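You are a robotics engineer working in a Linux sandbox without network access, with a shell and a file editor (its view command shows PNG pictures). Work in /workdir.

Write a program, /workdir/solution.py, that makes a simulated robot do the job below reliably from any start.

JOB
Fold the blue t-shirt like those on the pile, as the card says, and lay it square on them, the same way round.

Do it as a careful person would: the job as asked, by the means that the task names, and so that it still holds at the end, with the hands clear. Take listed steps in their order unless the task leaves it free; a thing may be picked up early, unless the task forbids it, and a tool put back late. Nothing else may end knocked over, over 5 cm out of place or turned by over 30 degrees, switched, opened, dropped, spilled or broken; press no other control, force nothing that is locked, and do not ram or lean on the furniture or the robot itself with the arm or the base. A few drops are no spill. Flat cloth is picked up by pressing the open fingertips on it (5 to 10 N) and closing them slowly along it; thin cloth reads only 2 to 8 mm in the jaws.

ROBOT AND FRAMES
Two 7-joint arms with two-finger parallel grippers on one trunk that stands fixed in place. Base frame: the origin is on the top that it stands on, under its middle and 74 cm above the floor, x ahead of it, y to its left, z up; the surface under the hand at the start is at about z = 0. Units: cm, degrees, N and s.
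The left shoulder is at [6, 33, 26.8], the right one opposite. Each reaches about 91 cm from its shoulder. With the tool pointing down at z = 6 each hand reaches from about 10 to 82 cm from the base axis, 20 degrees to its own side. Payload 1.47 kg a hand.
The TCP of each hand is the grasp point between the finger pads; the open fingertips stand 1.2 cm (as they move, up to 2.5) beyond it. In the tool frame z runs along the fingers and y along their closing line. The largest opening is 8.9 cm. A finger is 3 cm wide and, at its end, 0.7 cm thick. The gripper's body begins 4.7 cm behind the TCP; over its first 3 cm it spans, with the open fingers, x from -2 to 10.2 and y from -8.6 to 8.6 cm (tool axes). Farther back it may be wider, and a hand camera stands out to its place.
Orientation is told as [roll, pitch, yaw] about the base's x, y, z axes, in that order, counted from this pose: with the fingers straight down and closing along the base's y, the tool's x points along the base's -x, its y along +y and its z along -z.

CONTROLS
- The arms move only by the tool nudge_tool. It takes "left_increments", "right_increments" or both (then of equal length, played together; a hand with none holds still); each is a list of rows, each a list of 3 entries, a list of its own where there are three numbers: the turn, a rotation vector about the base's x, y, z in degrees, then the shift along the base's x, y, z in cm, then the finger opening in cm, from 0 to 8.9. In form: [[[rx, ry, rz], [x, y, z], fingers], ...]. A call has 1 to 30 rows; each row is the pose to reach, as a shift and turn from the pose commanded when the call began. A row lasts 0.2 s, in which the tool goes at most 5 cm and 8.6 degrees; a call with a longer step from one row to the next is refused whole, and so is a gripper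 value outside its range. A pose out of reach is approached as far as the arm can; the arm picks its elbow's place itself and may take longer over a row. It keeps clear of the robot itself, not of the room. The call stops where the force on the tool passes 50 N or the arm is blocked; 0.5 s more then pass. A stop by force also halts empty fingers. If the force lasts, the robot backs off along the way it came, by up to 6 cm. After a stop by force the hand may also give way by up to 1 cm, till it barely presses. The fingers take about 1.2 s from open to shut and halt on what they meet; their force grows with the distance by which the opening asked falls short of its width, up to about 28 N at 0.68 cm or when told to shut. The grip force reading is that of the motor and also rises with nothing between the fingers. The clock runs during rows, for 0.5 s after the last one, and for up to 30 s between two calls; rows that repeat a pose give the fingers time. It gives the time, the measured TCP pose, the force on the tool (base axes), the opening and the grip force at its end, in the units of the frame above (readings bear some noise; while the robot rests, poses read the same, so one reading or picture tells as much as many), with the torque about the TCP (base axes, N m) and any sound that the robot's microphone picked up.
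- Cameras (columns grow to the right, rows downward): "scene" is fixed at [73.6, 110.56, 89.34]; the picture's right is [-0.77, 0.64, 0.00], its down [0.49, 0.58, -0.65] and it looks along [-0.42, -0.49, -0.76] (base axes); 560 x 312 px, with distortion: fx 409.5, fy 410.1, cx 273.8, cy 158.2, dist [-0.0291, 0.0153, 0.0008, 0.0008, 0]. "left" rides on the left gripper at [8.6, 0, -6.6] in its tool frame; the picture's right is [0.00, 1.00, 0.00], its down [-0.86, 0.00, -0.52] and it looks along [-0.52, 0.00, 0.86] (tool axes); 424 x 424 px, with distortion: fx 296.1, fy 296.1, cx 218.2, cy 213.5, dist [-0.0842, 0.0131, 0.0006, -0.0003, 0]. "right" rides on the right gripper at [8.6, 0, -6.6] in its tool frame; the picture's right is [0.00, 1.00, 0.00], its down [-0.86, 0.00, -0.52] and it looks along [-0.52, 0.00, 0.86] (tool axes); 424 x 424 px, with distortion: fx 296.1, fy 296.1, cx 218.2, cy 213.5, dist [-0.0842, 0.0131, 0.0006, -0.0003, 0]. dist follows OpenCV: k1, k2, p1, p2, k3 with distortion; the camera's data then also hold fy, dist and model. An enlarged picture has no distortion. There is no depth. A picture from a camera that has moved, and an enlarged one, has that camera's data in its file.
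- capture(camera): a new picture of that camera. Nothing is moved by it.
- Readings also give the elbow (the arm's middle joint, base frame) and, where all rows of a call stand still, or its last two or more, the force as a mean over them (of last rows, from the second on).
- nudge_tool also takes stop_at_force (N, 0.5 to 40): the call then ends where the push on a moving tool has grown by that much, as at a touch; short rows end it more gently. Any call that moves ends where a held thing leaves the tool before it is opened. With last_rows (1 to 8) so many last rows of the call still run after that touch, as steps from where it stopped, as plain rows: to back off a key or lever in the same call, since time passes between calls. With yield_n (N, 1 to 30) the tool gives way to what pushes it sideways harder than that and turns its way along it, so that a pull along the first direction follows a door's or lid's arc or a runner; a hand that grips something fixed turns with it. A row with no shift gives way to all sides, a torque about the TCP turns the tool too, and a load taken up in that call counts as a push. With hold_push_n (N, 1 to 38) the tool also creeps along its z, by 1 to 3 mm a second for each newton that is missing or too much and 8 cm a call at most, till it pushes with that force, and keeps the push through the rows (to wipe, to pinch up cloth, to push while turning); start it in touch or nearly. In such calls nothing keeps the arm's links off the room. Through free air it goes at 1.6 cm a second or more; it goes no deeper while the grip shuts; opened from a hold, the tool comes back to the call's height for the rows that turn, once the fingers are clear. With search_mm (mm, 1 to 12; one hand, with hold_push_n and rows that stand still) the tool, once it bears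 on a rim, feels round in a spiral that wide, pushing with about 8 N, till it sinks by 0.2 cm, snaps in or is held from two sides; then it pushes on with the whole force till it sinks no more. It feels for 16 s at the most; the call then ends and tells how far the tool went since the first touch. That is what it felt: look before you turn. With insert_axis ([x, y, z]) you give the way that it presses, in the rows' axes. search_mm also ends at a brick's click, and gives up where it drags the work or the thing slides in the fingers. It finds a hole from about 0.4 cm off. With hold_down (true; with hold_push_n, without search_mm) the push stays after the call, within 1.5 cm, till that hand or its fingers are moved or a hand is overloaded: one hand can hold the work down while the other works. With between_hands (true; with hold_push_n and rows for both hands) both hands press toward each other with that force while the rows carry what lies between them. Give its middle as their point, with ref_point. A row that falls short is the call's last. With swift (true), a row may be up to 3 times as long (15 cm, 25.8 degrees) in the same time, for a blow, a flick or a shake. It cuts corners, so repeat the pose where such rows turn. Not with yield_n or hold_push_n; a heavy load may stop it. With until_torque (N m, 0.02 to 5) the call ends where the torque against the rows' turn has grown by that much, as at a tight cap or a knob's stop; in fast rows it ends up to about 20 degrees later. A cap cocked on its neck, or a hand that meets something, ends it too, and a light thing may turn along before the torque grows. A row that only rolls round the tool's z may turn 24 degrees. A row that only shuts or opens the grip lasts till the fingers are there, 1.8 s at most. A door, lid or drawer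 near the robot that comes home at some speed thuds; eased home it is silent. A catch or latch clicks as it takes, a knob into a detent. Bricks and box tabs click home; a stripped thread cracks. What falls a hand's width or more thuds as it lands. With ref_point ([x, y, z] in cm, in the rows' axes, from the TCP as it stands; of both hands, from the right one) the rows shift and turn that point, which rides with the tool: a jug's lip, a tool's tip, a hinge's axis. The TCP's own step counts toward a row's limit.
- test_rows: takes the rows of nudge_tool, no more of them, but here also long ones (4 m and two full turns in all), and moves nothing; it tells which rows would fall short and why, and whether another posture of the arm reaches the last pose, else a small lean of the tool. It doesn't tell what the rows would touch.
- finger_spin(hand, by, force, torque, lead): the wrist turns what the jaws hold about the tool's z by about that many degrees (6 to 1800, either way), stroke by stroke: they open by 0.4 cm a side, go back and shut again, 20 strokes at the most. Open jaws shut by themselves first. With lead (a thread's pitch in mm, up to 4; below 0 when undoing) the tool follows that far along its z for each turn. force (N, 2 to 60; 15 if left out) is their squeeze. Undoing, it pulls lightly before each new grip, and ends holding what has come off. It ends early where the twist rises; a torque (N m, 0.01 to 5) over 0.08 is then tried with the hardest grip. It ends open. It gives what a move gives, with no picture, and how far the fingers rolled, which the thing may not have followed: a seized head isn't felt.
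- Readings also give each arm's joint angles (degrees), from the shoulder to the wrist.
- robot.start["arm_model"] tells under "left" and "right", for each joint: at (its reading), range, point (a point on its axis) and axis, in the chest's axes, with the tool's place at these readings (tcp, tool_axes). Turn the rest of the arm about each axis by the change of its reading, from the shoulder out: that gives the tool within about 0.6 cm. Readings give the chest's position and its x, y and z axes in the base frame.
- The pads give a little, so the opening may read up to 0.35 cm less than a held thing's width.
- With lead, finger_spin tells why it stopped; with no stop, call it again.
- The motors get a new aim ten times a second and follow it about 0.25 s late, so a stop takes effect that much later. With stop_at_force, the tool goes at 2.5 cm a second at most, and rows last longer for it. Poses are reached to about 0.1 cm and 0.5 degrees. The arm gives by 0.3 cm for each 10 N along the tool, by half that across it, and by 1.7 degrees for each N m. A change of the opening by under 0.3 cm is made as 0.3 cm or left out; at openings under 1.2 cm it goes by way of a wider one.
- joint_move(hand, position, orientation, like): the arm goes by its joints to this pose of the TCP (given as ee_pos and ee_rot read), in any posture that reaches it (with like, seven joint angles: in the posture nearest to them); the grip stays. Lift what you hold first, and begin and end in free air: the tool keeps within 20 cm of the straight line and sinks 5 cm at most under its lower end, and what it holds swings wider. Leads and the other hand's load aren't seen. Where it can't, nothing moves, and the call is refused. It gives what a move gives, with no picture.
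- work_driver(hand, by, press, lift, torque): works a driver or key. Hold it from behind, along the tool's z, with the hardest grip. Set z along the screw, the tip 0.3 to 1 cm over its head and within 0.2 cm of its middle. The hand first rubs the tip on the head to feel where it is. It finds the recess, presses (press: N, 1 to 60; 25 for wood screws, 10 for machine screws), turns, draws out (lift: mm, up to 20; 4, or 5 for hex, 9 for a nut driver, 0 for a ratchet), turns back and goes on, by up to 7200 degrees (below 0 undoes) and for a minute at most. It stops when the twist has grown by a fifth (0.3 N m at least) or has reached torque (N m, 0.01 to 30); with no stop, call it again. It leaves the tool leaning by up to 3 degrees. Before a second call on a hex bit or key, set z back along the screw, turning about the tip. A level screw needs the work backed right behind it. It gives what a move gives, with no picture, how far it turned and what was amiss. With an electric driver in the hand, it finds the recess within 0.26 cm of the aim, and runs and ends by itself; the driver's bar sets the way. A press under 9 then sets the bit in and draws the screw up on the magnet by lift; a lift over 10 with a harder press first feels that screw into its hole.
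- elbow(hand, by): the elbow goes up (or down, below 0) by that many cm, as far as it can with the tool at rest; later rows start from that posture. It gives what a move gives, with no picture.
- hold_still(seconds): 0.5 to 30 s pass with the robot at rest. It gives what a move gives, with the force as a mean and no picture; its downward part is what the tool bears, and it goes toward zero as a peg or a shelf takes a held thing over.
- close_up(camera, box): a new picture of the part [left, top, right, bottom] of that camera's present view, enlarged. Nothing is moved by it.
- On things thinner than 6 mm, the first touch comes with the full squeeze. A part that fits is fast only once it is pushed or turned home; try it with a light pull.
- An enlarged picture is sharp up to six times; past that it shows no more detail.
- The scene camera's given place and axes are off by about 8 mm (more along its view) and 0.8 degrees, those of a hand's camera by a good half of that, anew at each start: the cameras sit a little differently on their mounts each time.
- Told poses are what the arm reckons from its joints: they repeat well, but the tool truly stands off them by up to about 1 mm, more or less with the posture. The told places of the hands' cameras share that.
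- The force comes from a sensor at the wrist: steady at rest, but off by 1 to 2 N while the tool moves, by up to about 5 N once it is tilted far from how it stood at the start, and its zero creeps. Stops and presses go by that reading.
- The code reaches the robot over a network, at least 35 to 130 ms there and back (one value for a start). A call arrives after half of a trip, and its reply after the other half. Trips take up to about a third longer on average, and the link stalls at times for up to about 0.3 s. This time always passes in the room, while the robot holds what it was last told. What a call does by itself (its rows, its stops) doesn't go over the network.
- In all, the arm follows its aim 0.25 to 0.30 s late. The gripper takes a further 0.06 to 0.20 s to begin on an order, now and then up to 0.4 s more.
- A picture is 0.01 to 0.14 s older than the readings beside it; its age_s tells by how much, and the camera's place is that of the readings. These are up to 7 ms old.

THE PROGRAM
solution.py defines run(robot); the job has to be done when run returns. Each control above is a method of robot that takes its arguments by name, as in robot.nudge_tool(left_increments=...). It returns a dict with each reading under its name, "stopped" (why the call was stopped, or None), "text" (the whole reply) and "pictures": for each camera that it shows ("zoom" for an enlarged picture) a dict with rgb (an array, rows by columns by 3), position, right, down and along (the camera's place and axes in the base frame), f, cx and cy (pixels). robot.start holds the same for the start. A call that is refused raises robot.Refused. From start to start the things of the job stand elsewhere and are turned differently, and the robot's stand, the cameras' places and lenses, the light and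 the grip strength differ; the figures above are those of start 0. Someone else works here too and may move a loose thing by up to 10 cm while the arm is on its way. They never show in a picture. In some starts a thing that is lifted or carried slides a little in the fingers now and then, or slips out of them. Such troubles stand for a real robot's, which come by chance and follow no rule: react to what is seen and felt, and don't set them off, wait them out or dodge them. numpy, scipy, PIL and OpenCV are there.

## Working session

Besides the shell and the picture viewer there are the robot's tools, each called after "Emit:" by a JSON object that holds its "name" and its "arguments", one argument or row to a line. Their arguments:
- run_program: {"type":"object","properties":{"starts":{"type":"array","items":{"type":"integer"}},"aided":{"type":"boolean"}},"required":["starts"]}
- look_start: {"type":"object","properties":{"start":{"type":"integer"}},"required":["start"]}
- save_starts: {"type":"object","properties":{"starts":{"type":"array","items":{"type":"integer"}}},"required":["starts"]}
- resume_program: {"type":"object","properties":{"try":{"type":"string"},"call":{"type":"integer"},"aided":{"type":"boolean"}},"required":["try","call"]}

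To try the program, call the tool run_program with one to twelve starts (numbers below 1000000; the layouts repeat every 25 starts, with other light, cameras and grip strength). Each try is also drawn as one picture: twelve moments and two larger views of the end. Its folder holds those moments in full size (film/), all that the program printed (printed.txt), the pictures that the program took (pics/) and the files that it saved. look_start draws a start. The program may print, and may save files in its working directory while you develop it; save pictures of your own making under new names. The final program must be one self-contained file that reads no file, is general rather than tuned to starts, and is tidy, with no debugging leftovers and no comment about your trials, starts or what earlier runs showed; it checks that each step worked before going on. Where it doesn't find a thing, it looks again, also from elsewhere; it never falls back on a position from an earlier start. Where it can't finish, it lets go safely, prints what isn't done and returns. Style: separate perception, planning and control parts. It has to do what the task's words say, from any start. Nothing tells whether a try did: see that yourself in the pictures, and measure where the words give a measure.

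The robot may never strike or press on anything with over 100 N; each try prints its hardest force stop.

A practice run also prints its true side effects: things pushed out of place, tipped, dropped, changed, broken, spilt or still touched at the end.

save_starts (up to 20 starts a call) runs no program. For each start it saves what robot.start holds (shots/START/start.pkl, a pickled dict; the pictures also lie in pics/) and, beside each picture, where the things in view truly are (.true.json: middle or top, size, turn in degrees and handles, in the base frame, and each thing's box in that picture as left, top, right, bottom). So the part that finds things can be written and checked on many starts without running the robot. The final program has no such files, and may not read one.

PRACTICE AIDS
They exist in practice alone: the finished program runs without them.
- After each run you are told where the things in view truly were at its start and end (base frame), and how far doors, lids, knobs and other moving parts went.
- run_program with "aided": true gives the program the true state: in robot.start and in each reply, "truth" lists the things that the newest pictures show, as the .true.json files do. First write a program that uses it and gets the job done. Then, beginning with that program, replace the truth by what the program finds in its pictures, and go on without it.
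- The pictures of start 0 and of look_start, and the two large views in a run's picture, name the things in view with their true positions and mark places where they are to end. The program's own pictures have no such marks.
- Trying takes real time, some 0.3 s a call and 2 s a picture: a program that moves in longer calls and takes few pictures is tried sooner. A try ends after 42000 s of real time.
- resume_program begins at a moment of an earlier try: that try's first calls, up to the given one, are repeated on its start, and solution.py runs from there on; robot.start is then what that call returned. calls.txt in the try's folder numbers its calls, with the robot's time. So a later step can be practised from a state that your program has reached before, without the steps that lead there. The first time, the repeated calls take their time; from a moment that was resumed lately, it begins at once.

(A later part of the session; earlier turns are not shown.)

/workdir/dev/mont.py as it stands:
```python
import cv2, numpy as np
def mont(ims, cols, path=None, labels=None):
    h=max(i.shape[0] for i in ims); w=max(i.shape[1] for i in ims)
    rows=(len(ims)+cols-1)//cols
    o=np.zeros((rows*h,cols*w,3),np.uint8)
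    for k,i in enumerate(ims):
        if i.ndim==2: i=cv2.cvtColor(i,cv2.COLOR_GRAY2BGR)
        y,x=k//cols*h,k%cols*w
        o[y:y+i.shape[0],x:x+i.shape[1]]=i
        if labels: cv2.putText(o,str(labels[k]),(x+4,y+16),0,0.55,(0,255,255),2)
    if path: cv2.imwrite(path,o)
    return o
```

View /workdir/v/b.png

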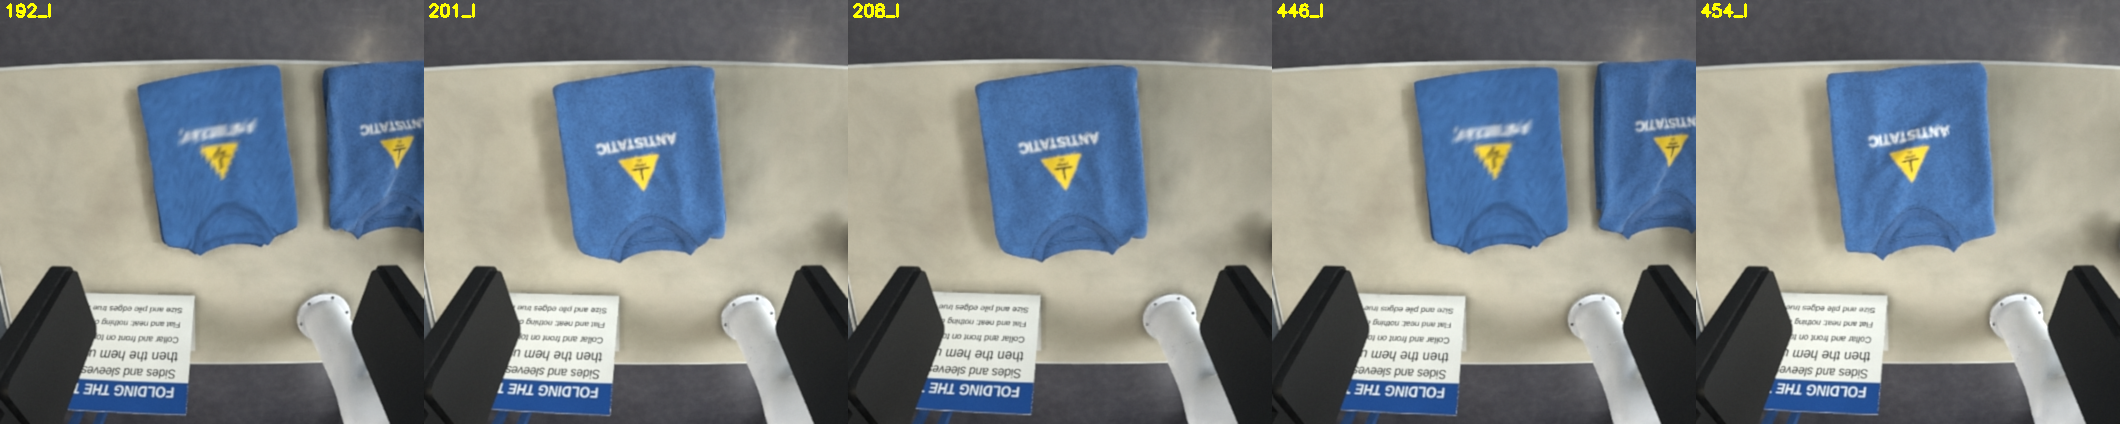

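```bash
cd /workdir; cmp solution.py runs/043_start624/solution.py && echo identical; rm -rf /tmp/k617; mkdir -p /tmp/k617/pics; for f in keep/043_start617/pics/*_left.*; do n=$(basename $f | cut -c1-3); [ $((10#$n)) -le 201 ] && cp $f /tmp/k617/pics/; done; for e in png json; do cp keep/043_start617/pics/461_left.$e /tmp/k617/pics/; done; python dev/meas.py '/tmp/k617'
```

```text
identical
617 size [36.1 29.7] bulge 0.2 offset [-0.7  0.9] turn -2.6 edge miss 2.0 overhang 2.4
```

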